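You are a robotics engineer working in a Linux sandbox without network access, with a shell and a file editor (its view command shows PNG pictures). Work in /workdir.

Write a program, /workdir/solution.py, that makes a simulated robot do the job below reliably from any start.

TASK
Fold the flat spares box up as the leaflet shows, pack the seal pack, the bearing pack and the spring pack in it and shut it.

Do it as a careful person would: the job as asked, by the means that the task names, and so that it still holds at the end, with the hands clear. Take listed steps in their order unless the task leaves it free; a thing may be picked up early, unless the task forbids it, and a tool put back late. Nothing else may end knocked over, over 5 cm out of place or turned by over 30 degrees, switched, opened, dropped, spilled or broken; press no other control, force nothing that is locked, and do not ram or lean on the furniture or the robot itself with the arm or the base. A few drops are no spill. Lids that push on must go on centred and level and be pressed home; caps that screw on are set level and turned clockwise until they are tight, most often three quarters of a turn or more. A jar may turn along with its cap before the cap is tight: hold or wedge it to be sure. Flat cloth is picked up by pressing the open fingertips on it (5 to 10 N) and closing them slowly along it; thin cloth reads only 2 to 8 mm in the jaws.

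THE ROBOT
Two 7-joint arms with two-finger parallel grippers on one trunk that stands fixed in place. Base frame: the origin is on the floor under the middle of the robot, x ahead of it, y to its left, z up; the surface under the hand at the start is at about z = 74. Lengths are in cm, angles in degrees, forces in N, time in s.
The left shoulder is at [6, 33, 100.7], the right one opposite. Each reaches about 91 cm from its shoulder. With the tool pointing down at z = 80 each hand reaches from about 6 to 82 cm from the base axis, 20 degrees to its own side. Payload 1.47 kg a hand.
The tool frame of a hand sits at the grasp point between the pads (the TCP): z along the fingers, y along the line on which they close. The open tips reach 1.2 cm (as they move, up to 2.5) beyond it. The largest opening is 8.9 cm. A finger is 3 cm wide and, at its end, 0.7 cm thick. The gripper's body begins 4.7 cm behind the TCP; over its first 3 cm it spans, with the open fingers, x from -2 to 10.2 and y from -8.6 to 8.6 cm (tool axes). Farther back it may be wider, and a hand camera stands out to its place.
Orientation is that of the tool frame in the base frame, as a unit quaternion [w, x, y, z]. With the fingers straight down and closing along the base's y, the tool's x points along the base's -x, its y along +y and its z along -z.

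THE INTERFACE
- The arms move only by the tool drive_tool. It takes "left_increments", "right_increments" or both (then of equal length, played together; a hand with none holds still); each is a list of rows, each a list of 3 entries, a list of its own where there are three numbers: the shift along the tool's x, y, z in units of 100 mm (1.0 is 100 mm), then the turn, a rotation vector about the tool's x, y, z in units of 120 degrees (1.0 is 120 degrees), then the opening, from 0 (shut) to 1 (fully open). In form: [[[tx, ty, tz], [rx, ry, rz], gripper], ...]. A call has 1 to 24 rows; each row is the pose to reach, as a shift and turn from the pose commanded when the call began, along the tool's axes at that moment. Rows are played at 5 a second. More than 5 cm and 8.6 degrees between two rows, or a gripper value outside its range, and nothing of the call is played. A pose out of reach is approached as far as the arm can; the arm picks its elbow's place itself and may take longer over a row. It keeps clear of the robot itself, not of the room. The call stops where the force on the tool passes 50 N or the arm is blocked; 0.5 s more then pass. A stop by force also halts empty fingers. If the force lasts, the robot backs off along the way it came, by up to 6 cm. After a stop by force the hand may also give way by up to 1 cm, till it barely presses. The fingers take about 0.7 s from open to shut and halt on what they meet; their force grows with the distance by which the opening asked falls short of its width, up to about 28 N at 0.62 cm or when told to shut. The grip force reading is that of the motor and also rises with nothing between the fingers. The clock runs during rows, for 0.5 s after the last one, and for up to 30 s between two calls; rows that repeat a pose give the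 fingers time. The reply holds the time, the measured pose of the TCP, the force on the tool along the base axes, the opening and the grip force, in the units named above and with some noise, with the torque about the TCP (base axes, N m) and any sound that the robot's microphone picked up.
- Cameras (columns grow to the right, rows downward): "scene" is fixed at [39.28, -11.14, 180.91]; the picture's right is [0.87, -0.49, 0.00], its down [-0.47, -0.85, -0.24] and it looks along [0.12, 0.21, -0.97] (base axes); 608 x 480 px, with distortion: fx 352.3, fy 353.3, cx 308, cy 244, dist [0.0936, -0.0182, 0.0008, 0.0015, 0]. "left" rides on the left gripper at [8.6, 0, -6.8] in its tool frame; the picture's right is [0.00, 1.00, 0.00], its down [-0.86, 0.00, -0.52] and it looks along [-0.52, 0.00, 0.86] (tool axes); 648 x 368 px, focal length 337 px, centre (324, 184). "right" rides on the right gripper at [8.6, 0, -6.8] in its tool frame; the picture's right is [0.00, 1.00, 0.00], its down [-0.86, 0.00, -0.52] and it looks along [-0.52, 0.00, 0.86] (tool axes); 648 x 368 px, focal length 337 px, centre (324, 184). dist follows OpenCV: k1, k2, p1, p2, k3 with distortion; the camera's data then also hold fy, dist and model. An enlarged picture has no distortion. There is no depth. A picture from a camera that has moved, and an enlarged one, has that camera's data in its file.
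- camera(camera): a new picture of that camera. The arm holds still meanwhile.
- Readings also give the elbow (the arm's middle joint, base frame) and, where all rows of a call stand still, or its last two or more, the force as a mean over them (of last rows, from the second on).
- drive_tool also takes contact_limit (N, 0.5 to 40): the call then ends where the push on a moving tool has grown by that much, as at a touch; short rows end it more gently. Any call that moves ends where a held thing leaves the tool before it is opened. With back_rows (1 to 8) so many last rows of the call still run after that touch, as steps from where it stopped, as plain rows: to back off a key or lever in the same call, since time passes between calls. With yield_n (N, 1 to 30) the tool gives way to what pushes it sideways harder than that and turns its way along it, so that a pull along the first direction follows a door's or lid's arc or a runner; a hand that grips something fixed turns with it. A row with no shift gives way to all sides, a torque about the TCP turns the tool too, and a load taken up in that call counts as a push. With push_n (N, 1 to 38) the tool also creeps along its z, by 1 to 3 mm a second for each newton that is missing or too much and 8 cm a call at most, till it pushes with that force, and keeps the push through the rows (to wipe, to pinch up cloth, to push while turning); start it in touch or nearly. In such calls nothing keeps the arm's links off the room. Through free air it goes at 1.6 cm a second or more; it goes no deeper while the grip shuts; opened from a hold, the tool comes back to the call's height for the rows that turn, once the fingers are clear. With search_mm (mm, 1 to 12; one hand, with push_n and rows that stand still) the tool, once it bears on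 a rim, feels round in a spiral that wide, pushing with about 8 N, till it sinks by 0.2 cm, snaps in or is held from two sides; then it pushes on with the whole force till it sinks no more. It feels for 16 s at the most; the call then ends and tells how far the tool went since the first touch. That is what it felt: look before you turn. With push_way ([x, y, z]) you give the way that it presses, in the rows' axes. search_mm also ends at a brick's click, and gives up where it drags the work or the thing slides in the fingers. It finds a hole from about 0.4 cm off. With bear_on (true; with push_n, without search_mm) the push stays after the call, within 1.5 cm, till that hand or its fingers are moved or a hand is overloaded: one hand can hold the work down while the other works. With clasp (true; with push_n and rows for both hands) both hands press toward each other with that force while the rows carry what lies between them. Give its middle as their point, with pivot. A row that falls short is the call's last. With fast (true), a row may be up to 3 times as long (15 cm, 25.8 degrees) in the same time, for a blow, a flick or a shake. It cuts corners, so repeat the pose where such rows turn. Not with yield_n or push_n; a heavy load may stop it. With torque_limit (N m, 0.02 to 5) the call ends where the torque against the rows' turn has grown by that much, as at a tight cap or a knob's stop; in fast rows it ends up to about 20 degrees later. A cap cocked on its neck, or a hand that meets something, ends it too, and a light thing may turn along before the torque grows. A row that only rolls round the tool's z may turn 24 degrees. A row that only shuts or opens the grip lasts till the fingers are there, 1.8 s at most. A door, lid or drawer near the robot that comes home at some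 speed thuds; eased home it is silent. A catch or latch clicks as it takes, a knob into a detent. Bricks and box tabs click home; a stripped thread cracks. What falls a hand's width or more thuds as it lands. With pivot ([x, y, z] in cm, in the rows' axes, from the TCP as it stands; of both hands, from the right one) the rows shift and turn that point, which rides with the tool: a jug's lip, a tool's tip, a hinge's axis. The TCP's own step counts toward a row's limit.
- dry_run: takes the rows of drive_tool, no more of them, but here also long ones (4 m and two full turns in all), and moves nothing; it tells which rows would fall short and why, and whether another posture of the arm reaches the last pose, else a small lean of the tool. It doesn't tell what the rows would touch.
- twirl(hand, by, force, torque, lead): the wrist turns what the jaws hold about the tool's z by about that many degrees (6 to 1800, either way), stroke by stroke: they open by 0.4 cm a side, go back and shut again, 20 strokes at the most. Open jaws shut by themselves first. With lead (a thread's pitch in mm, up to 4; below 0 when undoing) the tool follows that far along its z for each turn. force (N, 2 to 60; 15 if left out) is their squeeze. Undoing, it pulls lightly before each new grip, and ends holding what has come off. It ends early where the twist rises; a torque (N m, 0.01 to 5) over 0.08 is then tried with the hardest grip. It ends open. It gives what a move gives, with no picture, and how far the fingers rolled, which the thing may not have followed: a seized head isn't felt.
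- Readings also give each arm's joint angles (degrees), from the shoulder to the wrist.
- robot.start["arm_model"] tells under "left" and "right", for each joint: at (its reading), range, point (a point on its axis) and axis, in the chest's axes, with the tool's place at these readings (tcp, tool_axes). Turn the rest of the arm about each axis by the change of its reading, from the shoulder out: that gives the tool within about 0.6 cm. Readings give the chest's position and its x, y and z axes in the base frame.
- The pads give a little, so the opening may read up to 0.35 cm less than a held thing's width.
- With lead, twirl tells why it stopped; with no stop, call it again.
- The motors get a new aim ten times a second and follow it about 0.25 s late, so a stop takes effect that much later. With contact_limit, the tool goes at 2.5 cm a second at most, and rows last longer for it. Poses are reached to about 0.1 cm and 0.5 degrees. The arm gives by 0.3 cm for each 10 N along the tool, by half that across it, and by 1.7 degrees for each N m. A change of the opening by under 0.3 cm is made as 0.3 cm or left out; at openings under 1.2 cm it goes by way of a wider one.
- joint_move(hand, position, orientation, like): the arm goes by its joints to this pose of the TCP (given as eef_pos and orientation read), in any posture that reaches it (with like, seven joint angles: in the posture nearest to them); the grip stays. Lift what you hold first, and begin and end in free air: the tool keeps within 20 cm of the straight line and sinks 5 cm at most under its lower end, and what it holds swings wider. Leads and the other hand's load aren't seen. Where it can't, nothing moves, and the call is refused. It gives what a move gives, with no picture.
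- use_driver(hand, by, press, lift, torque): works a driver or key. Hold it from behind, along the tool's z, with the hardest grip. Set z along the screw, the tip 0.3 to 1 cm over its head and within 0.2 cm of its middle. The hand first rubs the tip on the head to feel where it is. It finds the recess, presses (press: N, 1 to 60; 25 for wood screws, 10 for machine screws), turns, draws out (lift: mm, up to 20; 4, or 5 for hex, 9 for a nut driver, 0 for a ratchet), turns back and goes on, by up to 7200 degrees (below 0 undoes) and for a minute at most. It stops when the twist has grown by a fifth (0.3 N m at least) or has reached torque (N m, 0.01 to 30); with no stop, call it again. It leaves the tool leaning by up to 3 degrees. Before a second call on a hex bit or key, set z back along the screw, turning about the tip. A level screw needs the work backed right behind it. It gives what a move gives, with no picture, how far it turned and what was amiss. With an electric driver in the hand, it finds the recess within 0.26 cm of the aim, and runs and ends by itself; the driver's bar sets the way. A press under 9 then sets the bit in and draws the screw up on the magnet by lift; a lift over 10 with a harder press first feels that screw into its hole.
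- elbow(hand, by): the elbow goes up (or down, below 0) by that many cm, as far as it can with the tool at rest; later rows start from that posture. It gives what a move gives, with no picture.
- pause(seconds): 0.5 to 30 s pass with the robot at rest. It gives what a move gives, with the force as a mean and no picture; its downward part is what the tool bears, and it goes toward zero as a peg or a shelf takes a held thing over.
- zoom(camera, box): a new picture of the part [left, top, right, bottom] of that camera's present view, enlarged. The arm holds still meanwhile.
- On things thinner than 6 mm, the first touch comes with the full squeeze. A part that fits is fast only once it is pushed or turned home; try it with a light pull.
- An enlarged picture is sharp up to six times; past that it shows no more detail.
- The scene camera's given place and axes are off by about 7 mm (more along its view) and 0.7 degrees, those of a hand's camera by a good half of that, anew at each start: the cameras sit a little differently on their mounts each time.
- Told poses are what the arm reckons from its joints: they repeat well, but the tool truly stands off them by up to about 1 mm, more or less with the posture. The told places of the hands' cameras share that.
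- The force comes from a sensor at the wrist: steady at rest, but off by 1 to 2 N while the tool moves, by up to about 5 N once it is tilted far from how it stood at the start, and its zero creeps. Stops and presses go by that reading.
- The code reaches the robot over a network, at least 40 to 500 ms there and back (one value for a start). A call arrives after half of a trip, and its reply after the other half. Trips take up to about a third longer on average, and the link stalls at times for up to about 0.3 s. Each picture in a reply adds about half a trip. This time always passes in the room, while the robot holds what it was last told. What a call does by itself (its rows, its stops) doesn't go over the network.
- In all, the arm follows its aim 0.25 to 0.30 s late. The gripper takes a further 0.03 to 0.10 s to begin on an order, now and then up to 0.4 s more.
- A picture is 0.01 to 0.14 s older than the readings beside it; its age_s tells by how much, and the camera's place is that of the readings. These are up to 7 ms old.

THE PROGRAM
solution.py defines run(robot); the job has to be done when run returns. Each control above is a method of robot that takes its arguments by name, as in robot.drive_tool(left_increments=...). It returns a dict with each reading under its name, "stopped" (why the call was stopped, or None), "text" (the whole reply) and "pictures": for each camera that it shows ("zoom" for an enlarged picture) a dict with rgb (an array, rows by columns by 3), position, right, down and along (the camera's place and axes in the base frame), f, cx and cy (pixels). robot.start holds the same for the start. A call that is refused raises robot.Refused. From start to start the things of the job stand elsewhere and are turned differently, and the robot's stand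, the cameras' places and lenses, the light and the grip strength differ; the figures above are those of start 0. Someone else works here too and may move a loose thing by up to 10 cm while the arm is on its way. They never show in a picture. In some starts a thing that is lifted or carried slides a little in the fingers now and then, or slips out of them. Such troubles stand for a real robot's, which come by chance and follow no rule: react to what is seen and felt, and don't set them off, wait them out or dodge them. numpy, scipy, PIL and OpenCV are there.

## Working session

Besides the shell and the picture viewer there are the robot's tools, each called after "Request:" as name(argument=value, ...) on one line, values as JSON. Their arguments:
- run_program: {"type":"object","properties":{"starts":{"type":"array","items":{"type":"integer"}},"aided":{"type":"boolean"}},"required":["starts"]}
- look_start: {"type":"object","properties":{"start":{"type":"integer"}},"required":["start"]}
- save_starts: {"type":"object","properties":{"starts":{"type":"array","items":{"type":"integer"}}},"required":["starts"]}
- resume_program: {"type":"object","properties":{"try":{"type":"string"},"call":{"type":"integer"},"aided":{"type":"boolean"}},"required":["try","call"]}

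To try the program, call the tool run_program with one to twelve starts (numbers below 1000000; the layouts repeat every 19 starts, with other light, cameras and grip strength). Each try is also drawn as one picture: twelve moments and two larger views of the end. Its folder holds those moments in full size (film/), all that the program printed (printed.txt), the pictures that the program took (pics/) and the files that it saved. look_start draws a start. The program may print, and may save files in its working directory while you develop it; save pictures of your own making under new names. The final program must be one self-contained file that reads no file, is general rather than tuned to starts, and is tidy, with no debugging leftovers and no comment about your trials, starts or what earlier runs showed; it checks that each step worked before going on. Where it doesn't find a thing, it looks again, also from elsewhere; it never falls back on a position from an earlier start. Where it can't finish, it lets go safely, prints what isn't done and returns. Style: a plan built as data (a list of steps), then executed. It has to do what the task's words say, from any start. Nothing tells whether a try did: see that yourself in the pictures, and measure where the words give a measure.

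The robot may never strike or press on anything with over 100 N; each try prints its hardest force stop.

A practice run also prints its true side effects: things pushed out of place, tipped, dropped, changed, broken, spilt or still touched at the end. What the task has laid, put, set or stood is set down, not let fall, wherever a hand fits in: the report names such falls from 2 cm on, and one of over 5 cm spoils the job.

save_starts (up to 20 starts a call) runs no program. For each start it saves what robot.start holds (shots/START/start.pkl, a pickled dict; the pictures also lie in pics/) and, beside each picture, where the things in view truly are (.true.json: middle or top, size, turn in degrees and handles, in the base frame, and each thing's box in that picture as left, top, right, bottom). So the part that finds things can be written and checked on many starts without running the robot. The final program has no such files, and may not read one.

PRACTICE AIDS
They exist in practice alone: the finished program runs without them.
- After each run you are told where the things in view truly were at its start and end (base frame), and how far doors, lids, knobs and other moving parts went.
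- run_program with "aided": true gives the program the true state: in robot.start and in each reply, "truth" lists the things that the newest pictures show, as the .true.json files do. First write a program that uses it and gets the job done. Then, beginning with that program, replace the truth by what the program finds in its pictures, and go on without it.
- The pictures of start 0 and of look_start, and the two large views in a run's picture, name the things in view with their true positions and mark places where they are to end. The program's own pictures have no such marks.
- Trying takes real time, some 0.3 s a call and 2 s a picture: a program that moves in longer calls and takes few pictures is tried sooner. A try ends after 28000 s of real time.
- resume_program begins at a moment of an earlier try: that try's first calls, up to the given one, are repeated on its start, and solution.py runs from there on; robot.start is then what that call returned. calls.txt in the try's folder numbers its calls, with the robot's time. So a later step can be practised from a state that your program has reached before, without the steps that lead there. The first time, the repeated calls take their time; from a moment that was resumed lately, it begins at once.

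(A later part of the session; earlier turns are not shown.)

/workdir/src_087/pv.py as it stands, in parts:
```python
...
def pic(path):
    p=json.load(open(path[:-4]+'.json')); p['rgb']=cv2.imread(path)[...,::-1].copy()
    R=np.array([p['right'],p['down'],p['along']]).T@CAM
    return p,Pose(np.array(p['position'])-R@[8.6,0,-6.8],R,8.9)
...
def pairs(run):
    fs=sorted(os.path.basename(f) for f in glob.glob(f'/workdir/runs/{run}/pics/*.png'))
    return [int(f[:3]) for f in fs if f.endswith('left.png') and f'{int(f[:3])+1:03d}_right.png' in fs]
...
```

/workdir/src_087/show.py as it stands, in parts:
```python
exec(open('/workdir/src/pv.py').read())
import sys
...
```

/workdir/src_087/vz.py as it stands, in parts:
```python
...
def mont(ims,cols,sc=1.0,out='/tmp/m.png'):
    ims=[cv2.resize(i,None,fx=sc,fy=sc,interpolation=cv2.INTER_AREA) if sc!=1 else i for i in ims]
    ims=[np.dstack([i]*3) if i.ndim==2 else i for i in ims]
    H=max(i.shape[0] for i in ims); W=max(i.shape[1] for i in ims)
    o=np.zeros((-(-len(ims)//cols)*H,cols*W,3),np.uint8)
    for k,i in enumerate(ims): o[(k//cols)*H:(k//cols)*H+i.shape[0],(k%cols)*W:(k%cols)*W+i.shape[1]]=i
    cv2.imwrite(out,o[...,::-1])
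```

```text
truly, at the start (base frame, cm): flat spares box middle [52.1, -8.7, 74.1], turned -75.0 degrees; seal pack middle [57.2, 34.2, 74.9], turned -180.0 degrees; flat spares box inside top [52.3, -8.6, 74.3], turned -75.0 degrees; bearing pack middle [69.6, -31.3, 74.9], turned -63.0 degrees; spring pack middle [49.2, -31.5, 74.9], turned 35.0 degrees; flat spares box left side middle [48.8, 3.4, 74.1], turned to 0.0 degrees (shut 90.0, open 0.0); flat spares box left front ear middle [40.1, 1.0, 74.1], turned to -0.0 degrees (shut 90.0, open 0.0); flat spares box left back ear middle [57.3, 5.7, 74.1], turned to 0.0 degrees (shut 90.0, open 0.0); flat spares box right front ear middle [46.7, -23.2, 74.1], turned to -0.0 degrees (shut 90.0, open 0.0); flat spares box left lid wing middle [65.9, 7.0, 74.1], turned to 0.0 degrees (shut 90.0, open 0.0); flat spares box front wall middle [43.6, -11.0, 74.1], turned to -0.0 degrees (shut 90.0, open 0.0); flat spares box inner wall middle [38.4, -12.4, 74.1], turned to -0.0 degrees (shut 90.0, open 0.0); flat spares box wall top middle [40.9, -11.7, 74.1], turned to -0.0 degrees (shut 90.0, open 0.0); flat spares box back wall middle [60.6, -6.4, 74.1], turned to -0.0 degrees (shut 90.0, open 0.0); flat spares box right side middle [55.4, -20.8, 74.1], turned to 0.0 degrees (shut 90.0, open 0.0); flat spares box lid middle [68.6, -4.2, 74.1], turned to -0.0 degrees (shut 90.0, open 0.0)
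truly, at the end (base frame, cm): flat spares box right lid wing middle [52.7, 3.4, 77.0], turned to 93.9 degrees (shut 90.0, open 0.0); flat spares box left lid wing middle [52.6, -15.8, 77.0], turned to 91.9 degrees (shut 90.0, open 0.0); flat spares box right side middle [53.2, 4.0, 76.6], turned to 90.1 degrees (shut 90.0, open 0.0); flat spares box left side middle [53.1, -16.3, 76.6], turned to 90.8 degrees (shut 90.0, open 0.0); flat spares box right back ear middle [47.1, 1.3, 76.5], turned to 89.4 degrees (shut 90.0, open 0.0); flat spares box lid middle [52.4, -6.2, 78.7], turned to 94.4 degrees (shut 90.0, open 0.0); flat spares box wall top middle [59.3, -6.2, 79.0], turned to 80.6 degrees (shut 90.0, open 0.0); flat spares box back wall middle [46.6, -6.1, 76.6], turned to 87.5 degrees (shut 90.0, open 0.0); flat spares box lid flap middle [58.4, -6.2, 76.6], turned to 85.3 degrees (shut 90.0, open 0.0); flat spares box inner wall middle [58.9, -6.2, 76.7], turned to 98.4 degrees (shut 90.0, open 0.0); flat spares box front wall middle [59.6, -6.2, 76.6], turned to 89.5 degrees (shut 90.0, open 0.0)
truly, parts that move: flat spares box left side turns from 90 (shut) to 0 (open) degrees: 0 at the start, 0 to 145.5 on the way, 90.8 at the end; flat spares box left front ear turns from 90 (shut) to 0 (open) degrees: -0 at the start, -26.3 to 149.4 on the way, 89.6 at the end; flat spares box left back ear turns from 90 (shut) to 0 (open) degrees: 0 at the start, -26.3 to 159.5 on the way, 89.5 at the end; flat spares box right front ear turns from 90 (shut) to 0 (open) degrees: -0 at the start, -27.9 to 151.2 on the way, 89.6 at the end; flat spares box left lid wing turns from 90 (shut) to 0 (open) degrees: 0 at the start, 0 to 155.4 on the way, 91.9 at the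 end; flat spares box front wall turns from 90 (shut) to 0 (open) degrees: -0 at the start, -0 to 91.3 on the way, 89.5 at the end; flat spares box inner wall turns from 90 (shut) to 0 (open) degrees: -0 at the start, -0 to 108.9 on the way, 98.4 at the end; flat spares box wall top turns from 90 (shut) to 0 (open) degrees: -0 at the start, -0 to 97.9 on the way, 80.6 at the end
turn the flat box lid toward the robot: stopped in row 3 (right hand): the force on the tool passed its limit at 50 N (the readings are from after the stop); the commanded pose is now the measured one
The box is folded, packed and shut.

start 238: the program ran to its end; ended at 899 s after 425 calls; force stops 0; side effects: none; picture: runs/087_start238/film.png
truly, at the start (base frame, cm): flat spares box middle [54.8, 12.9, 74.1], turned -120.0 degrees; seal pack middle [46.0, 37.0, 74.9], turned -168.0 degrees; flat spares box inside top [55.0, 12.8, 74.3], turned -120.0 degrees; bearing pack middle [37.6, 1.6, 74.9], turned 47.0 degrees; spring pack middle [66.6, -14.8, 74.9], turned 140.0 degrees; flat spares box left front ear middle [53.2, 28.2, 74.1], turned to -0.0 degrees (shut 90.0, open 0.0); flat spares box inner wall middle [42.4, 19.9, 74.1], turned to -0.0 degrees (shut 90.0, open 0.0); flat spares box wall top middle [44.7, 18.6, 74.1], turned to -0.0 degrees (shut 90.0, open 0.0); flat spares box front wall middle [47.1, 17.2, 74.1], turned to -0.0 degrees (shut 90.0, open 0.0); flat spares box right front ear middle [40.8, 6.4, 74.1], turned to -0.0 degrees (shut 90.0, open 0.0); flat spares box right side middle [48.6, 2.0, 74.1], turned to 0.0 degrees (shut 90.0, open 0.0); flat spares box left side middle [61.0, 23.8, 74.1], turned to 0.0 degrees (shut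 90.0, open 0.0); flat spares box right back ear middle [56.3, -2.4, 74.1], turned to 0.0 degrees (shut 90.0, open 0.0); flat spares box right lid wing middle [64.3, -5.7, 74.1], turned to 0.0 degrees (shut 90.0, open 0.0); flat spares box left back ear middle [68.6, 19.5, 74.1], turned to 0.0 degrees (shut 90.0, open 0.0); flat spares box back wall middle [62.5, 8.5, 74.1], turned to -0.0 degrees (shut 90.0, open 0.0)
truly, at the end (base frame, cm): flat spares box inside top [53.2, -5.7, 74.3], turned 91.0 degrees; flat spares box right lid wing middle [52.7, 4.0, 77.1], turned to 90.6 degrees (shut 90.0, open 0.0); flat spares box left lid wing middle [53.1, -15.4, 77.1], turned to 90.8 degrees (shut 90.0, open 0.0); flat spares box right side middle [53.2, 4.4, 76.6], turned to 89.9 degrees (shut 90.0, open 0.0); flat spares box left side middle [53.6, -15.8, 76.6], turned to 90.5 degrees (shut 90.0, open 0.0); flat spares box lid middle [52.7, -5.7, 78.8], turned to 93.7 degrees (shut 90.0, open 0.0); flat spares box wall top middle [59.5, -5.6, 79.0], turned to 80.7 degrees (shut 90.0, open 0.0); flat spares box back wall middle [46.9, -5.8, 76.6], turned to 87.4 degrees (shut 90.0, open 0.0); flat spares box lid flap middle [58.6, -5.6, 76.7], turned to 86.0 degrees (shut 90.0, open 0.0); flat spares box inner wall middle [59.1, -5.6, 76.7], turned to 98.4 degrees (shut 90.0, open 0.0); flat spares box front wall middle [59.8, -5.6, 76.6], turned to 89.5 degrees (shut 90.0, open 0.0)
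truly, parts that move: flat spares box left front ear turns from 90 (shut) to 0 (open) degrees: -0 at the start, -27.9 to 150.3 on the way, 89.6 at the end; flat spares box inner wall turns from 90 (shut) to 0 (open) degrees: -0 at the start, -0 to 108.8 on the way, 98.4 at the end; flat spares box wall top turns from 90 (shut) to 0 (open) degrees: -0 at the start, -0 to 97.7 on the way, 80.7 at the end; flat spares box front wall turns from 90 (shut) to 0 (open) degrees: -0 at the start, -0 to 91.3 on the way, 89.5 at the end; flat spares box right front ear turns from 90 (shut) to 0 (open) degrees: -0 at the start, -27.9 to 152.4 on the way, 89.6 at the end; flat spares box right side turns from 90 (shut) to 0 (open) degrees: 0 at the start, 0 to 146.5 on the way, 89.9 at the end; flat spares box left side turns from 90 (shut) to 0 (open) degrees: 0 at the start, 0 to 146.6 on the way, 90.5 at the end; flat spares box right back ear turns from 90 (shut) to 0 (open) degrees: 0 at the start, -27.9 to 161.2 on the way, 89.4 at the end
pack the seal pack: stopped in row 14 (left hand): the held thing left the tool; the commanded pose is now the measured one
The box is folded, packed and shut.

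start 239: the program ran to its end; ended at 1189 s after 479 calls; force stops 0; side effects: none; picture: runs/087_start239/film.png
truly, at the start (base frame, cm): flat spares box middle [54.4, 5.1, 74.1], turned -93.0 degrees; seal pack middle [58.8, 29.8, 74.9], turned 98.0 degrees; flat spares box inside top [54.6, 5.1, 74.3], turned -93.0 degrees; bearing pack middle [60.4, -21.6, 74.9], turned 26.0 degrees; spring pack middle [72.3, -16.5, 74.9], turned -169.0 degrees; flat spares box left front ear middle [46.1, 18.1, 74.1], turned to -0.0 degrees (shut 90.0, open 0.0); flat spares box left side middle [55.1, 17.6, 74.1], turned to 0.0 degrees (shut 90.0, open 0.0); flat spares box left back ear middle [63.9, 17.1, 74.1], turned to 0.0 degrees (shut 90.0, open 0.0); flat spares box front wall middle [45.6, 5.6, 74.1], turned to -0.0 degrees (shut 90.0, open 0.0); flat spares box wall top middle [42.9, 5.7, 74.1], turned to -0.0 degrees (shut 90.0, open 0.0); flat spares box inner wall middle [40.2, 5.9, 74.1], turned to -0.0 degrees (shut 90.0, open 0.0); flat spares box right front ear middle [44.8, -6.9, 74.1], turned to -0.0 degrees (shut 90.0, open 0.0); flat spares box back wall middle [63.2, 4.6, 74.1], turned to -0.0 degrees (shut 90.0, open 0.0); flat spares box left lid wing middle [72.4, 15.6, 74.1], turned to 0.0 degrees (shut 90.0, open 0.0); flat spares box right side middle [53.7, -7.4, 74.1], turned to 0.0 degrees (shut 90.0, open 0.0); flat spares box lid middle [71.5, 4.2, 74.1], turned to -0.0 degrees (shut 90.0, open 0.0)
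truly, at the end (base frame, cm): flat spares box inside top [52.9, -6.4, 74.3], turned 88.0 degrees; flat spares box right lid wing middle [53.0, 3.3, 77.1], turned to 90.5 degrees (shut 90.0, open 0.0); flat spares box left lid wing middle [52.3, -16.1, 77.1], turned to 91.0 degrees (shut 90.0, open 0.0); flat spares box right side middle [53.4, 3.7, 76.6], turned to 89.9 degrees (shut 90.0, open 0.0); flat spares box left side middle [52.8, -16.5, 76.6], turned to 91.0 degrees (shut 90.0, open 0.0); flat spares box lid middle [52.4, -6.4, 78.8], turned to 93.7 degrees (shut 90.0, open 0.0); flat spares box wall top middle [59.2, -6.6, 79.0], turned to 80.6 degrees (shut 90.0, open 0.0); flat spares box back wall middle [46.6, -6.2, 76.6], turned to 87.4 degrees (shut 90.0, open 0.0); flat spares box lid flap middle [58.4, -6.6, 76.8], turned to 86.0 degrees (shut 90.0, open 0.0); flat spares box inner wall middle [58.8, -6.6, 76.7], turned to 98.4 degrees (shut 90.0, open 0.0); flat spares box front wall middle [59.5, -6.6, 76.6], turned to 89.5 degrees (shut 90.0, open 0.0)
truly, parts that move: flat spares box left front ear turns from 90 (shut) to 0 (open) degrees: -0 at the start, -27.9 to 147.8 on the way, 89.6 at the end; flat spares box left side turns from 90 (shut) to 0 (open) degrees: 0 at the start, 0 to 146.1 on the way, 91 at the end; flat spares box left back ear turns from 90 (shut) to 0 (open) degrees: 0 at the start, -27.8 to 159.7 on the way, 89.5 at the end; flat spares box front wall turns from 90 (shut) to 0 (open) degrees: -0 at the start, -0 to 90.9 on the way, 89.5 at the end; flat spares box wall top turns from 90 (shut) to 0 (open) degrees: -0 at the start, -0 to 96.9 on the way, 80.6 at the end; flat spares box inner wall turns from 90 (shut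) to 0 (open) degrees: -0 at the start, -0 to 108.4 on the way, 98.4 at the end; flat spares box right front ear turns from 90 (shut) to 0 (open) degrees: -0 at the start, -35.2 to 150 on the way, 89.6 at the end; flat spares box back wall turns from 90 (shut) to 0 (open) degrees: -0 at the start, -0.6 to 90.7 on the way, 87.4 at the end
set the packs aside: the fingers missed the bearing pack
pack the bearing pack: it did not work
pack the bearing pack: it did not work
pack the spring pack: stopped in row 14 (right hand): the held thing left the tool; the commanded pose is now the measured one
The box is folded, packed and shut.

start 241: the program ran to its end; ended at 737 s after 353 calls; force stops 0; side effects: none; picture: runs/087_start241/film.png
truly, at the start (base frame, cm): flat spares box middle [59.3, -1.1, 74.1], turned 61.0 degrees; seal pack middle [60.9, 25.5, 74.9], turned 96.0 degrees; flat spares box inside top [59.2, -1.0, 74.3], turned 61.0 degrees; bearing pack middle [55.1, -25.0, 74.9], turned -5.0 degrees; spring pack middle [64.7, -34.4, 74.9], turned -128.0 degrees; flat spares box lid middle [44.4, 7.3, 74.1], turned to -0.0 degrees (shut 90.0, open 0.0); flat spares box lid flap middle [37.5, 11.2, 74.1], turned to -0.0 degrees (shut 90.0, open 0.0); flat spares box back wall middle [51.6, 3.2, 74.1], turned to -0.0 degrees (shut 90.0, open 0.0); flat spares box right lid wing middle [49.8, 17.4, 74.1], turned to 0.0 degrees (shut 90.0, open 0.0); flat spares box right back ear middle [57.8, 14.1, 74.1], turned to 0.0 degrees (shut 90.0, open 0.0); flat spares box left lid wing middle [38.5, -2.6, 74.1], turned to 0.0 degrees (shut 90.0, open 0.0); flat spares box left back ear middle [45.5, -7.7, 74.1], turned to 0.0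 degrees (shut 90.0, open 0.0); flat spares box left front ear middle [61.0, -16.5, 74.1], turned to -0.0 degrees (shut 90.0, open 0.0); flat spares box left side middle [53.1, -12.1, 74.1], turned to 0.0 degrees (shut 90.0, open 0.0); flat spares box right side middle [65.5, 9.8, 74.1], turned to 0.0 degrees (shut 90.0, open 0.0); flat spares box front wall middle [67.0, -5.4, 74.1], turned to -0.0 degrees (shut 90.0, open 0.0)
truly, at the end (base frame, cm): flat spares box left lid wing middle [52.7, -15.8, 76.9], turned to 93.3 degrees (shut 90.0, open 0.0); flat spares box right lid wing middle [52.5, 3.5, 76.9], turned to 91.2 degrees (shut 90.0, open 0.0); flat spares box left side middle [53.2, -16.3, 76.6], turned to 90.3 degrees (shut 90.0, open 0.0); flat spares box right side middle [52.9, 4.0, 76.6], turned to 90.0 degrees (shut 90.0, open 0.0); flat spares box lid middle [52.4, -6.2, 78.7], turned to 94.6 degrees (shut 90.0, open 0.0); flat spares box wall top middle [59.2, -6.1, 79.0], turned to 80.6 degrees (shut 90.0, open 0.0); flat spares box back wall middle [46.6, -6.3, 76.6], turned to 87.5 degrees (shut 90.0, open 0.0); flat spares box inner wall middle [58.8, -6.1, 76.7], turned to 98.4 degrees (shut 90.0, open 0.0); flat spares box lid flap middle [58.3, -6.1, 76.5], turned to 85.1 degrees (shut 90.0, open 0.0); flat spares box front wall middle [59.5, -6.1, 76.6], turned to 89.5 degrees (shut 90.0, open 0.0)
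truly, parts that move: flat spares box lid turns from 90 (shut) to 0 (open) degrees: -0 at the start, -1.4 to 94.6 on the way, 94.6 at the end; flat spares box lid flap turns from 90 (shut) to 0 (open) degrees: -0 at the start, -0.2 to 106.1 on the way, 85.1 at the end; flat spares box back wall turns from 90 (shut) to 0 (open) degrees: -0 at the start, -0.5 to 90.7 on the way, 87.5 at the end; flat spares box right lid wing turns from 90 (shut) to 0 (open) degrees: 0 at the start, 0 to 154.1 on the way, 91.2 at the end; flat spares box right back ear turns from 90 (shut) to 0 (open) degrees: 0 at the start, -27.9 to 161.4 on the way, 89.4 at the end; flat spares box left lid wing turns from 90 (shut) to 0 (open) degrees: 0 at the start, 0 to 157.6 on the way, 93.3 at the end; flat spares box left back ear turns from 90 (shut) to 0 (open) degrees: 0 at the start, -27.9 to 160.1 on the way, 89.4 at the end; flat spares box left front ear turns from 90 (shut) to 0 (open) degrees: -0 at the start, -27.9 to 150.7 on the way, 89.6 at the end
The box is folded, packed and shut.

start 243: the program ran to its end; ended at 837 s after 386 calls; force stops 0; side effects: none; picture: runs/087_start243/film.png
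truly, at the start (base frame, cm): flat spares box middle [59.7, -4.9, 74.1], turned -143.0 degrees; seal pack middle [58.6, 27.8, 74.9], turned -174.0 degrees; flat spares box inside top [59.8, -5.0, 74.3], turned -143.0 degrees; bearing pack middle [55.4, -25.3, 74.9], turned 97.0 degrees; spring pack middle [46.9, -30.5, 74.9], turned -14.0 degrees; flat spares box right back ear middle [54.9, -19.4, 74.1], turned to 0.0 degrees (shut 90.0, open 0.0); flat spares box right side middle [49.6, -12.4, 74.1], turned to 0.0 degrees (shut 90.0, open 0.0); flat spares box inner wall middle [51.1, 6.5, 74.1], turned to -0.0 degrees (shut 90.0, open 0.0); flat spares box right lid wing middle [60.9, -25.7, 74.1], turned to 0.0 degrees (shut 90.0, open 0.0); flat spares box wall top middle [52.7, 4.4, 74.1], turned to -0.0 degrees (shut 90.0, open 0.0); flat spares box front wall middle [54.4, 2.2, 74.1], turned to -0.0 degrees (shut 90.0, open 0.0); flat spares box right front ear middle [44.2, -5.2, 74.1], turned to -0.0 degrees (shut 90.0, open 0.0); flat spares box back wall middle [65.0, -12.0, 74.1], turned to -0.0 degrees (shut 90.0, open 0.0); flat spares box left front ear middle [64.3, 9.8, 74.1], turned to -0.0 degrees (shut 90.0, open 0.0); flat spares box lid middle [69.9, -18.6, 74.1], turned to -0.0 degrees (shut 90.0, open 0.0); flat spares box left side middle [69.7, 2.6, 74.1], turned to 0.0 degrees (shut 90.0, open 0.0)
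truly, at the end (base frame, cm): flat spares box inside top [52.8, -6.0, 74.3], turned 90.0 degrees; flat spares box left lid wing middle [52.6, -15.6, 77.1], turned to 93.3 degrees (shut 90.0, open 0.0); flat spares box right lid wing middle [52.5, 3.6, 77.1], turned to 93.1 degrees (shut 90.0, open 0.0); flat spares box left side middle [53.1, -16.1, 76.6], turned to 90.8 degrees (shut 90.0, open 0.0); flat spares box right side middle [52.9, 4.2, 76.6], turned to 89.7 degrees (shut 90.0, open 0.0); flat spares box lid middle [52.3, -6.0, 78.9], turned to 93.5 degrees (shut 90.0, open 0.0); flat spares box wall top middle [59.1, -5.9, 79.0], turned to 80.7 degrees (shut 90.0, open 0.0); flat spares box back wall middle [46.5, -6.0, 76.6], turned to 87.4 degrees (shut 90.0, open 0.0); flat spares box lid flap middle [58.3, -6.0, 76.8], turned to 86.2 degrees (shut 90.0, open 0.0); flat spares box inner wall middle [58.7, -5.9, 76.7], turned to 98.3 degrees (shut 90.0, open 0.0); flat spares box front wall middle [59.4, -5.9, 76.6], turned to 89.5 degrees (shut 90.0, open 0.0)
truly, parts that move: flat spares box right back ear turns from 90 (shut) to 0 (open) degrees: 0 at the start, -27.9 to 159.8 on the way, 89.4 at the end; flat spares box right side turns from 90 (shut) to 0 (open) degrees: 0 at the start, 0 to 146.4 on the way, 89.7 at the end; flat spares box inner wall turns from 90 (shut) to 0 (open) degrees: -0 at the start, -0 to 101.6 on the way, 98.3 at the end; flat spares box right lid wing turns from 90 (shut) to 0 (open) degrees: 0 at the start, 0 to 157.9 on the way, 93.1 at the end; flat spares box wall top turns from 90 (shut) to 0 (open) degrees: -0 at the start, -0 to 97.6 on the way, 80.7 at the end; flat spares box front wall turns from 90 (shut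) to 0 (open) degrees: -0 at the start, -0 to 91.4 on the way, 89.5 at the end; flat spares box right front ear turns from 90 (shut) to 0 (open) degrees: -0 at the start, -27.9 to 152 on the way, 89.6 at the end; flat spares box back wall turns from 90 (shut) to 0 (open) degrees: -0 at the start, -0.6 to 90.6 on the way, 87.4 at the end
The box is folded, packed and shut.

start 244: the program ran to its end; ended at 933 s after 357 calls; force stops 0; side effects: none; picture: runs/087_start244/film.png
truly, at the start (base frame, cm): flat spares box middle [51.6, 16.2, 74.1], turned 82.0 degrees; seal pack middle [42.5, 41.0, 74.9], turned -65.0 degrees; flat spares box inside top [51.5, 16.2, 74.3], turned 82.0 degrees; bearing pack middle [46.4, -3.3, 74.9], turned 140.0 degrees; spring pack middle [44.4, -21.2, 74.9], turned -146.0 degrees; flat spares box left side middle [50.0, 3.8, 74.1], turned to 0.0 degrees (shut 90.0, open 0.0); flat spares box left back ear middle [41.3, 4.9, 74.1], turned to 0.0 degrees (shut 90.0, open 0.0); flat spares box left front ear middle [58.9, 2.6, 74.1], turned to -0.0 degrees (shut 90.0, open 0.0); flat spares box left lid wing middle [32.9, 7.1, 74.1], turned to 0.0 degrees (shut 90.0, open 0.0); flat spares box right lid wing middle [35.9, 29.9, 74.1], turned to 0.0 degrees (shut 90.0, open 0.0); flat spares box right back ear middle [44.6, 29.8, 74.1], turned to 0.0 degrees (shut 90.0, open 0.0); flat spares box lid middle [34.7, 18.5, 74.1], turned to -0.0 degrees (shut 90.0, open 0.0); flat spares box back wall middle [42.9, 17.4, 74.1], turned to -0.0 degrees (shut 90.0, open 0.0); flat spares box lid flap middle [26.9, 19.5, 74.1], turned to -0.0 degrees (shut 90.0, open 0.0); flat spares box right side middle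 [53.3, 28.7, 74.1], turned to 0.0 degrees (shut 90.0, open 0.0); flat spares box front wall middle [60.4, 15.0, 74.1], turned to -0.0 degrees (shut 90.0, open 0.0)
truly, at the end (base frame, cm): flat spares box right lid wing middle [52.4, 3.8, 77.1], turned to 90.8 degrees (shut 90.0, open 0.0); flat spares box left lid wing middle [52.6, -15.5, 77.1], turned to 92.4 degrees (shut 90.0, open 0.0); flat spares box right side middle [52.8, 4.3, 76.6], turned to 89.7 degrees (shut 90.0, open 0.0); flat spares box left side middle [53.1, -15.9, 76.6], turned to 91.4 degrees (shut 90.0, open 0.0); flat spares box lid middle [52.2, -5.9, 78.8], turned to 93.6 degrees (shut 90.0, open 0.0); flat spares box wall top middle [59.1, -5.8, 79.0], turned to 80.8 degrees (shut 90.0, open 0.0); flat spares box back wall middle [46.4, -5.9, 76.6], turned to 87.4 degrees (shut 90.0, open 0.0); flat spares box lid flap middle [58.2, -5.8, 76.8], turned to 86.1 degrees (shut 90.0, open 0.0); flat spares box inner wall middle [58.7, -5.8, 76.7], turned to 98.2 degrees (shut 90.0, open 0.0); flat spares box front wall middle [59.4, -5.8, 76.6], turned to 89.5 degrees (shut 90.0, open 0.0)
truly, parts that move: flat spares box left side turns from 90 (shut) to 0 (open) degrees: 0 at the start, 0 to 146.6 on the way, 91.4 at the end; flat spares box left back ear turns from 90 (shut) to 0 (open) degrees: 0 at the start, -27.9 to 158.6 on the way, 89.5 at the end; flat spares box left front ear turns from 90 (shut) to 0 (open) degrees: -0 at the start, -27.9 to 150.8 on the way, 89.6 at the end; flat spares box left lid wing turns from 90 (shut) to 0 (open) degrees: 0 at the start, 0 to 155.9 on the way, 92.4 at the end; flat spares box right lid wing turns from 90 (shut) to 0 (open) degrees: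 0 at the start, -0.1 to 153.6 on the way, 90.8 at the end; flat spares box right back ear turns from 90 (shut) to 0 (open) degrees: 0 at the start, -27.9 to 159.3 on the way, 89.4 at the end; flat spares box lid turns from 90 (shut) to 0 (open) degrees: -0 at the start, -0 to 93.6 on the way, 93.6 at the end; flat spares box back wall turns from 90 (shut) to 0 (open) degrees: -0 at the start, -0.5 to 90.7 on the way, 87.4 at the end
The box is folded, packed and shut.

start 245: the program ran to its end; ended at 960 s after 382 calls; force stops 0; side effects: none; picture: runs/087_start245/film.png
truly, at the start (base frame, cm): flat spares box middle [45.2, -6.6, 74.1], turned -100.0 degrees; seal pack middle [46.6, 21.1, 74.9], turned 58.0 degrees; flat spares box inside top [45.4, -6.6, 74.3], turned -100.0 degrees; bearing pack middle [47.8, -46.2, 74.9], turned 38.0 degrees; spring pack middle [44.8, -31.1, 74.9], turned 152.0 degrees; flat spares box right side middle [43.1, -19.0, 74.1], turned to 0.0 degrees (shut 90.0, open 0.0); flat spares box right back ear middle [51.7, -20.4, 74.1], turned to 0.0 degrees (shut 90.0, open 0.0); flat spares box right front ear middle [34.2, -17.4, 74.1], turned to -0.0 degrees (shut 90.0, open 0.0); flat spares box left front ear middle [38.5, 7.3, 74.1], turned to -0.0 degrees (shut 90.0, open 0.0); flat spares box left side middle [47.3, 5.8, 74.1], turned to 0.0 degrees (shut 90.0, open 0.0); flat spares box front wall middle [36.5, -5.1, 74.1], turned to -0.0 degrees (shut 90.0, open 0.0); flat spares box wall top middle [33.8, -4.6, 74.1], turned to -0.0 degrees (shut 90.0, open 0.0); flat spares box inner wall middle [31.2, -4.1, 74.1], turned to -0.0 degrees (shut 90.0, open 0.0); flat spares box right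 lid wing middle [60.4, -20.8, 74.1], turned to 0.0 degrees (shut 90.0, open 0.0); flat spares box left back ear middle [56.0, 4.3, 74.1], turned to 0.0 degrees (shut 90.0, open 0.0); flat spares box back wall middle [53.9, -8.1, 74.1], turned to -0.0 degrees (shut 90.0, open 0.0)
truly, at the end (base frame, cm): flat spares box right lid wing middle [52.3, 4.1, 77.0], turned to 93.7 degrees (shut 90.0, open 0.0); flat spares box left lid wing middle [52.8, -15.1, 77.0], turned to 93.3 degrees (shut 90.0, open 0.0); flat spares box right side middle [52.8, 4.7, 76.6], turned to 90.0 degrees (shut 90.0, open 0.0); flat spares box left side middle [53.3, -15.6, 76.6], turned to 90.8 degrees (shut 90.0, open 0.0); flat spares box lid middle [52.3, -5.5, 78.8], turned to 94.3 degrees (shut 90.0, open 0.0); flat spares box wall top middle [59.2, -5.3, 79.0], turned to 80.7 degrees (shut 90.0, open 0.0); flat spares box back wall middle [46.5, -5.7, 76.6], turned to 87.5 degrees (shut 90.0, open 0.0); flat spares box lid flap middle [58.3, -5.4, 76.6], turned to 85.4 degrees (shut 90.0, open 0.0); flat spares box inner wall middle [58.8, -5.3, 76.7], turned to 98.3 degrees (shut 90.0, open 0.0); flat spares box front wall middle [59.5, -5.3, 76.6], turned to 89.5 degrees (shut 90.0, open 0.0)
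truly, parts that move: flat spares box right side turns from 90 (shut) to 0 (open) degrees: 0 at the start, 0 to 146.5 on the way, 90 at the end; flat spares box right back ear turns from 90 (shut) to 0 (open) degrees: 0 at the start, -27.9 to 160.1 on the way, 89.4 at the end; flat spares box right front ear turns from 90 (shut) to 0 (open) degrees: -0 at the start, -27.9 to 150.7 on the way, 89.6 at the end; flat spares box left front ear turns from 90 (shut) to 0 (open) degrees: -0 at the start, -27.9 to 149.8 on the way, 89.6 at the end; flat spares box left side turns from 90 (shut) to 0 (open) degrees: 0 at the start, 0 to 146.5 on the way, 90.8 at the end; flat spares box front wall turns from 90 (shut) to 0 (open) degrees: -0 at the start, -0 to 90.9 on the way, 89.5 at the end; flat spares box wall top turns from 90 (shut) to 0 (open) degrees: -0 at the start, -0 to 97.6 on the way, 80.7 at the end; flat spares box inner wall turns from 90 (shut) to 0 (open) degrees: -0 at the start, -0 to 108.8 on the way, 98.3 at the end
The box is folded, packed and shut.

start 246: the program ran to its end; ended at 865 s after 386 calls; force stops 0; side effects: none; picture: runs/087_start246/film.png
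truly, at the start (base frame, cm): flat spares box middle [53.0, -3.6, 74.1], turned -157.0 degrees; seal pack middle [45.5, 19.9, 74.9], turned 44.0 degrees; flat spares box inside top [53.1, -3.8, 74.3], turned -157.0 degrees; bearing pack middle [58.3, -41.6, 74.9], turned 163.0 degrees; spring pack middle [81.3, -31.8, 74.9], turned 82.0 degrees; flat spares box right lid wing middle [49.4, -24.2, 74.1], turned to 0.0 degrees (shut 90.0, open 0.0); flat spares box lid flap middle [63.0, -26.5, 74.1], turned to 0.0 degrees (shut 90.0, open 0.0); flat spares box right back ear middle [45.0, -16.7, 74.1], turned to 0.0 degrees (shut 90.0, open 0.0); flat spares box lid middle [59.8, -19.3, 74.1], turned to -0.0 degrees (shut 90.0, open 0.0); flat spares box back wall middle [56.5, -11.7, 74.1], turned to -0.0 degrees (shut 90.0, open 0.0); flat spares box right front ear middle [37.9, -0.4, 74.1], turned to -0.0 degrees (shut 90.0, open 0.0); flat spares box inner wall middle [47.4, 9.5, 74.1], turned to -0.0 degrees (shut 90.0, open 0.0); flat spares box wall top middle [48.4, 7.0, 74.1], turned to -0.0 degrees (shut 90.0, open 0.0); flat spares box front wall middle [49.5, 4.5, 74.1], turned to -0.0 degrees (shut 90.0, open 0.0); flat spares box right side middle [41.5, -8.6, 74.1], turned to 0.0 degrees (shut 90.0, open 0.0); flat spares box left lid wing middle [70.5, -15.0, 74.1], turned to 0.0 degrees (shut 90.0, open 0.0)
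truly, at the end (base frame, cm): flat spares box inside top [53.0, -5.1, 74.3], turned 90.0 degrees; flat spares box left lid wing middle [52.7, -14.7, 76.9], turned to 95.0 degrees (shut 90.0, open 0.0); flat spares box right lid wing middle [52.7, 4.6, 76.9], turned to 89.8 degrees (shut 90.0, open 0.0); flat spares box left side middle [53.2, -15.2, 76.6], turned to 90.3 degrees (shut 90.0, open 0.0); flat spares box right side middle [53.2, 5.0, 76.6], turned to 89.9 degrees (shut 90.0, open 0.0); flat spares box lid middle [52.5, -5.1, 78.7], turned to 94.9 degrees (shut 90.0, open 0.0); flat spares box wall top middle [59.3, -5.1, 79.0], turned to 80.6 degrees (shut 90.0, open 0.0); flat spares box back wall middle [46.7, -5.1, 76.6], turned to 87.5 degrees (shut 90.0, open 0.0); flat spares box inner wall middle [58.9, -5.1, 76.7], turned to 98.4 degrees (shut 90.0, open 0.0); flat spares box lid flap middle [58.4, -5.1, 76.5], turned to 84.8 degrees (shut 90.0, open 0.0); flat spares box front wall middle [59.6, -5.1, 76.6], turned to 89.5 degrees (shut 90.0, open 0.0)
truly, parts that move: flat spares box right lid wing turns from 90 (shut) to 0 (open) degrees: 0 at the start, -0.4 to 151.4 on the way, 89.8 at the end; flat spares box lid flap turns from 90 (shut) to 0 (open) degrees: 0 at the start, 0 to 106.2 on the way, 84.8 at the end; flat spares box right back ear turns from 90 (shut) to 0 (open) degrees: 0 at the start, -26.4 to 162.7 on the way, 89.4 at the end; flat spares box lid turns from 90 (shut) to 0 (open) degrees: -0 at the start, -0.1 to 94.9 on the way, 94.9 at the end; flat spares box back wall turns from 90 (shut) to 0 (open) degrees: -0 at the start, -0.5 to 90.7 on the way, 87.5 at the end; flat spares box right front ear turns from 90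 (shut) to 0 (open) degrees: -0 at the start, -26.5 to 152.2 on the way, 89.6 at the end; flat spares box inner wall turns from 90 (shut) to 0 (open) degrees: -0 at the start, -0 to 108.9 on the way, 98.4 at the end; flat spares box wall top turns from 90 (shut) to 0 (open) degrees: -0 at the start, -0 to 97.8 on the way, 80.6 at the end
pack the spring pack: the fingers missed the spring pack
The box is folded, packed and shut.

start 249: the program ran to its end; ended at 831 s after 386 calls; force stops 1, the hardest at 50 N; side effects: none; picture: runs/087_start249/film.png
truly, at the start (base frame, cm): flat spares box middle [58.1, 18.1, 74.1], turned 168.0 degrees; seal pack middle [44.3, 39.5, 74.9], turned -139.0 degrees; flat spares box inside top [58.1, 18.0, 74.3], turned 168.0 degrees; bearing pack middle [44.6, -15.8, 74.9], turned -55.0 degrees; spring pack middle [43.3, -27.5, 74.9], turned -7.0 degrees; flat spares box right front ear middle [47.8, 29.6, 74.1], turned to -0.0 degrees (shut 90.0, open 0.0); flat spares box lid flap middle [52.8, -6.3, 74.1], turned to 0.0 degrees (shut 90.0, open 0.0); flat spares box right side middle [45.8, 20.8, 74.1], turned to 0.0 degrees (shut 90.0, open 0.0); flat spares box lid middle [54.5, 1.4, 74.1], turned to -0.0 degrees (shut 90.0, open 0.0); flat spares box right lid wing middle [43.2, 3.5, 74.1], turned to 0.0 degrees (shut 90.0, open 0.0); flat spares box wall top middle [60.6, 29.4, 74.1], turned to -0.0 degrees (shut 90.0, open 0.0); flat spares box front wall middle [60.0, 26.7, 74.1], turned to -0.0 degrees (shut 90.0, open 0.0); flat spares box inner wall middle [61.1, 32.0, 74.1], turned to -0.0 degrees (shut 90.0, open 0.0); flat spares box right back ear middle [44.0, 12.2, 74.1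], turned to 0.0 degrees (shut 90.0, open 0.0); flat spares box left lid wing middle [65.6, -1.3, 74.1], turned to 0.0 degrees (shut 90.0, open 0.0); flat spares box back wall middle [56.2, 9.5, 74.1], turned to -0.0 degrees (shut 90.0, open 0.0)
truly, at the end (base frame, cm): flat spares box inside top [53.5, -6.2, 74.3], turned 89.0 degrees; flat spares box left lid wing middle [53.0, -15.8, 77.0], turned to 92.2 degrees (shut 90.0, open 0.0); flat spares box right lid wing middle [53.4, 3.5, 77.0], turned to 90.5 degrees (shut 90.0, open 0.0); flat spares box left side middle [53.4, -16.3, 76.6], turned to 90.7 degrees (shut 90.0, open 0.0); flat spares box right side middle [53.9, 3.9, 76.6], turned to 90.1 degrees (shut 90.0, open 0.0); flat spares box lid middle [53.0, -6.2, 78.8], turned to 94.2 degrees (shut 90.0, open 0.0); flat spares box wall top middle [59.8, -6.4, 79.0], turned to 80.7 degrees (shut 90.0, open 0.0); flat spares box back wall middle [47.1, -6.1, 76.6], turned to 87.5 degrees (shut 90.0, open 0.0); flat spares box lid flap middle [58.9, -6.4, 76.6], turned to 85.5 degrees (shut 90.0, open 0.0); flat spares box inner wall middle [59.4, -6.4, 76.7], turned to 98.3 degrees (shut 90.0, open 0.0); flat spares box front wall middle [60.1, -6.4, 76.6], turned to 89.5 degrees (shut 90.0, open 0.0)
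truly, parts that move: flat spares box right front ear turns from 90 (shut) to 0 (open) degrees: -0 at the start, -26 to 149.5 on the way, 89.6 at the end; flat spares box lid flap turns from 90 (shut) to 0 (open) degrees: 0 at the start, 0 to 103.9 on the way, 85.5 at the end; flat spares box right side turns from 90 (shut) to 0 (open) degrees: 0 at the start, 0 to 145.4 on the way, 90.1 at the end; flat spares box lid turns from 90 (shut) to 0 (open) degrees: -0 at the start, -0.1 to 94.2 on the way, 94.2 at the end; flat spares box right lid wing turns from 90 (shut) to 0 (open) degrees: 0 at the start, -0.4 to 153.2 on the way, 90.5 at the end; flat spares box wall top turns from 90 (shut) to 0 (open) degrees: -0 at the start, -0 to 97.8 on the way, 80.7 at the end; flat spares box front wall turns from 90 (shut) to 0 (open) degrees: -0 at the start, -0 to 91.8 on the way, 89.5 at the end; flat spares box inner wall turns from 90 (shut) to 0 (open) degrees: -0 at the start, -0 to 109.1 on the way, 98.3 at the end
turn the flat box lid toward the robot: stopped in row 7 (left hand): the force on the tool passed its limit at 50 N (the readings are from after the stop); the commanded pose is now the measured one
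The box is folded, packed and shut.
```

```bash
cd /workdir/src
cat > packs.py <<'E'
"""packs.py RUNPREFIX: the last look into the open tray and the last look at the shut box"""
exec(open('/workdir/src/pv.py').read())
import sys
ims=[]
for d in sorted(glob.glob(f'/workdir/runs/{sys.argv[1]}*')):
    r=os.path.basename(d); P=pairs(r)
    for n in (P[-3],P[-1]):
        im=pic(f'{d}/pics/{n:03d}_left.png')[0]['rgb'][40:300,170:470].copy(); cv2.putText(im,r[-3:],(4,28),0,0.9,(255,0,0),2); ims.append(im)
mont(ims,8,0.56)
E
./py packs.py 087
```

```text
(no output)
```

View /tmp/m.png

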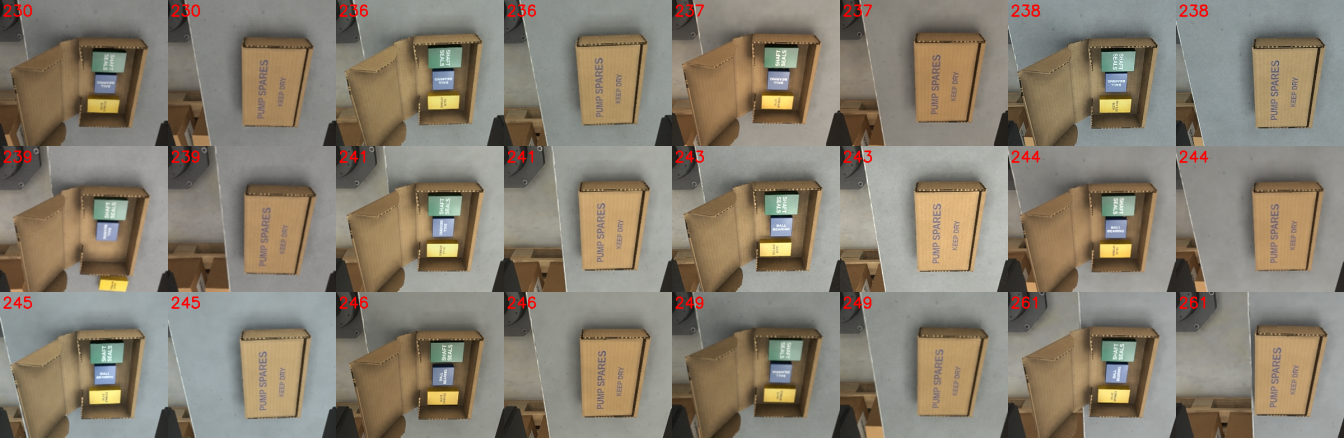

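```bash
cd /workdir; cmp solution.py solution_087.py && echo same; ls; ls src; cat src/show.py; cat src/packs.py; ls -d */087* 2>/dev/null | head -20
```

```text
same
dev
pics
runs
shots
solution.py
solution_082.py
solution_086.py
solution_087.py
src
src_068
src_074
src_079
src_082
src_086
src_087
start0
a_base.py
b_model.py
c_eyes.py
d_job.py
e_fold.py
f_plan.py
kin.py
lg
mk
off.py
packs.py
peek.py
pv.py
py
res.py
show.py
sm
sub.py
t1.py
t2.py
t_survey.py
vz.py
x_a.py
x_b.py
x_ren.py
x_trace.py
z_dev.py
exec(open('/workdir/src/pv.py').read())
import sys
run,a,b=sys.argv[1],int(sys.argv[2]),int(sys.argv[3]); cam=sys.argv[4] if len(sys.argv)>4 else ''
fs=[f for f in sorted(glob.glob(f'/workdir/runs/{run}/pics/*{cam}.png')) if a<=int(os.path.basename(f)[:3])<=b][:16]
ims=[]
for f in fs:
    im=cv2.imread(f)[...,::-1].copy(); cv2.putText(im,os.path.basename(f),(4,28),0,0.9,(255,0,0),2); ims.append(im)
mont(ims,4 if len(ims)>9 else 3,0.48 if len(ims)>9 else 0.6)
"""packs.py RUNPREFIX: the last look into the open tray and the last look at the shut box"""
exec(open('/workdir/src/pv.py').read())
import sys
ims=[]
for d in sorted(glob.glob(f'/workdir/runs/{sys.argv[1]}*')):
    r=os.path.basename(d); P=pairs(r)
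    for n in (P[-3],P[-1]):
        im=pic(f'{d}/pics/{n:03d}_left.png')[0]['rgb'][40:300,170:470].copy(); cv2.putText(im,r[-3:],(4,28),0,0.9,(255,0,0),2); ims.append(im)
mont(ims,8,0.56)
runs/087_start230
runs/087_start236
runs/087_start237
runs/087_start238
runs/087_start239
runs/087_start241
runs/087_start243
runs/087_start244
runs/087_start245
runs/087_start246
runs/087_start249
runs/087_start261
```

```bash
cd /workdir; cat runs/087_start239/printed.txt; ls runs/087_start239/pics/*.png | xargs -n1 basename | tr '\n' ' '; ls runs/087_start239
```

```text
set the packs aside: the fingers missed the bearing pack
pack the bearing pack: it did not work
pack the bearing pack: it did not work
pack the spring pack: stopped in row 14 (right hand): the held thing left the tool; the commanded pose is now the measured one
The box is folded, packed and shut.
000_left.png 000_right.png 000_scene.png 006_left.png 007_right.png 009_left.png 011_right.png 014_right.png 024_left.png 025_right.png 030_right.png 032_right.png 044_right.png 061_left.png 062_right.png 064_left.png 066_right.png 075_left.png 076_right.png 085_left.png 086_right.png 095_left.png 096_right.png 105_left.png 106_right.png 114_left.png 115_right.png 123_left.png 124_right.png 133_left.png 134_right.png 142_left.png 143_right.png 151_left.png 152_right.png 160_left.png 161_right.png 164_left.png 165_right.png 167_left.png 168_right.png 170_left.png 171_right.png 173_left.png 174_right.png 177_left.png 178_right.png 180_left.png 181_right.png 188_left.png 189_right.png 200_left.png 201_right.png 209_left.png 210_right.png 216_left.png 217_right.png 229_left.png 230_right.png 237_left.png 238_right.png 246_left.png 247_right.png 255_left.png 256_right.png 262_left.png 263_right.png 269_left.png 270_right.png 278_left.png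 279_right.png 287_left.png 288_right.png 293_left.png 294_right.png 301_left.png 302_right.png 315_left.png 316_right.png 331_left.png 332_right.png 340_left.png 341_right.png 347_left.png 348_right.png 362_left.png 363_right.png 372_left.png 373_right.png 386_left.png 387_right.png 400_left.png 401_right.png 413_left.png 414_right.png 417_left.png 426_left.png 429_left.png 430_right.png 433_right.png 442_right.png 445_left.png 446_right.png 451_right.png 460_right.png 464_left.png 465_right.png 470_right.png 479_right.png 482_left.png 483_right.png 486_right.png 496_left.png 497_right.png 500_right.png 502_right.png 510_right.png 513_left.png 514_right.png 534_left.png 536_right.png 537_left.png 538_right.png calls.txt
film
film.png
pics
printed.txt
solution.py
```

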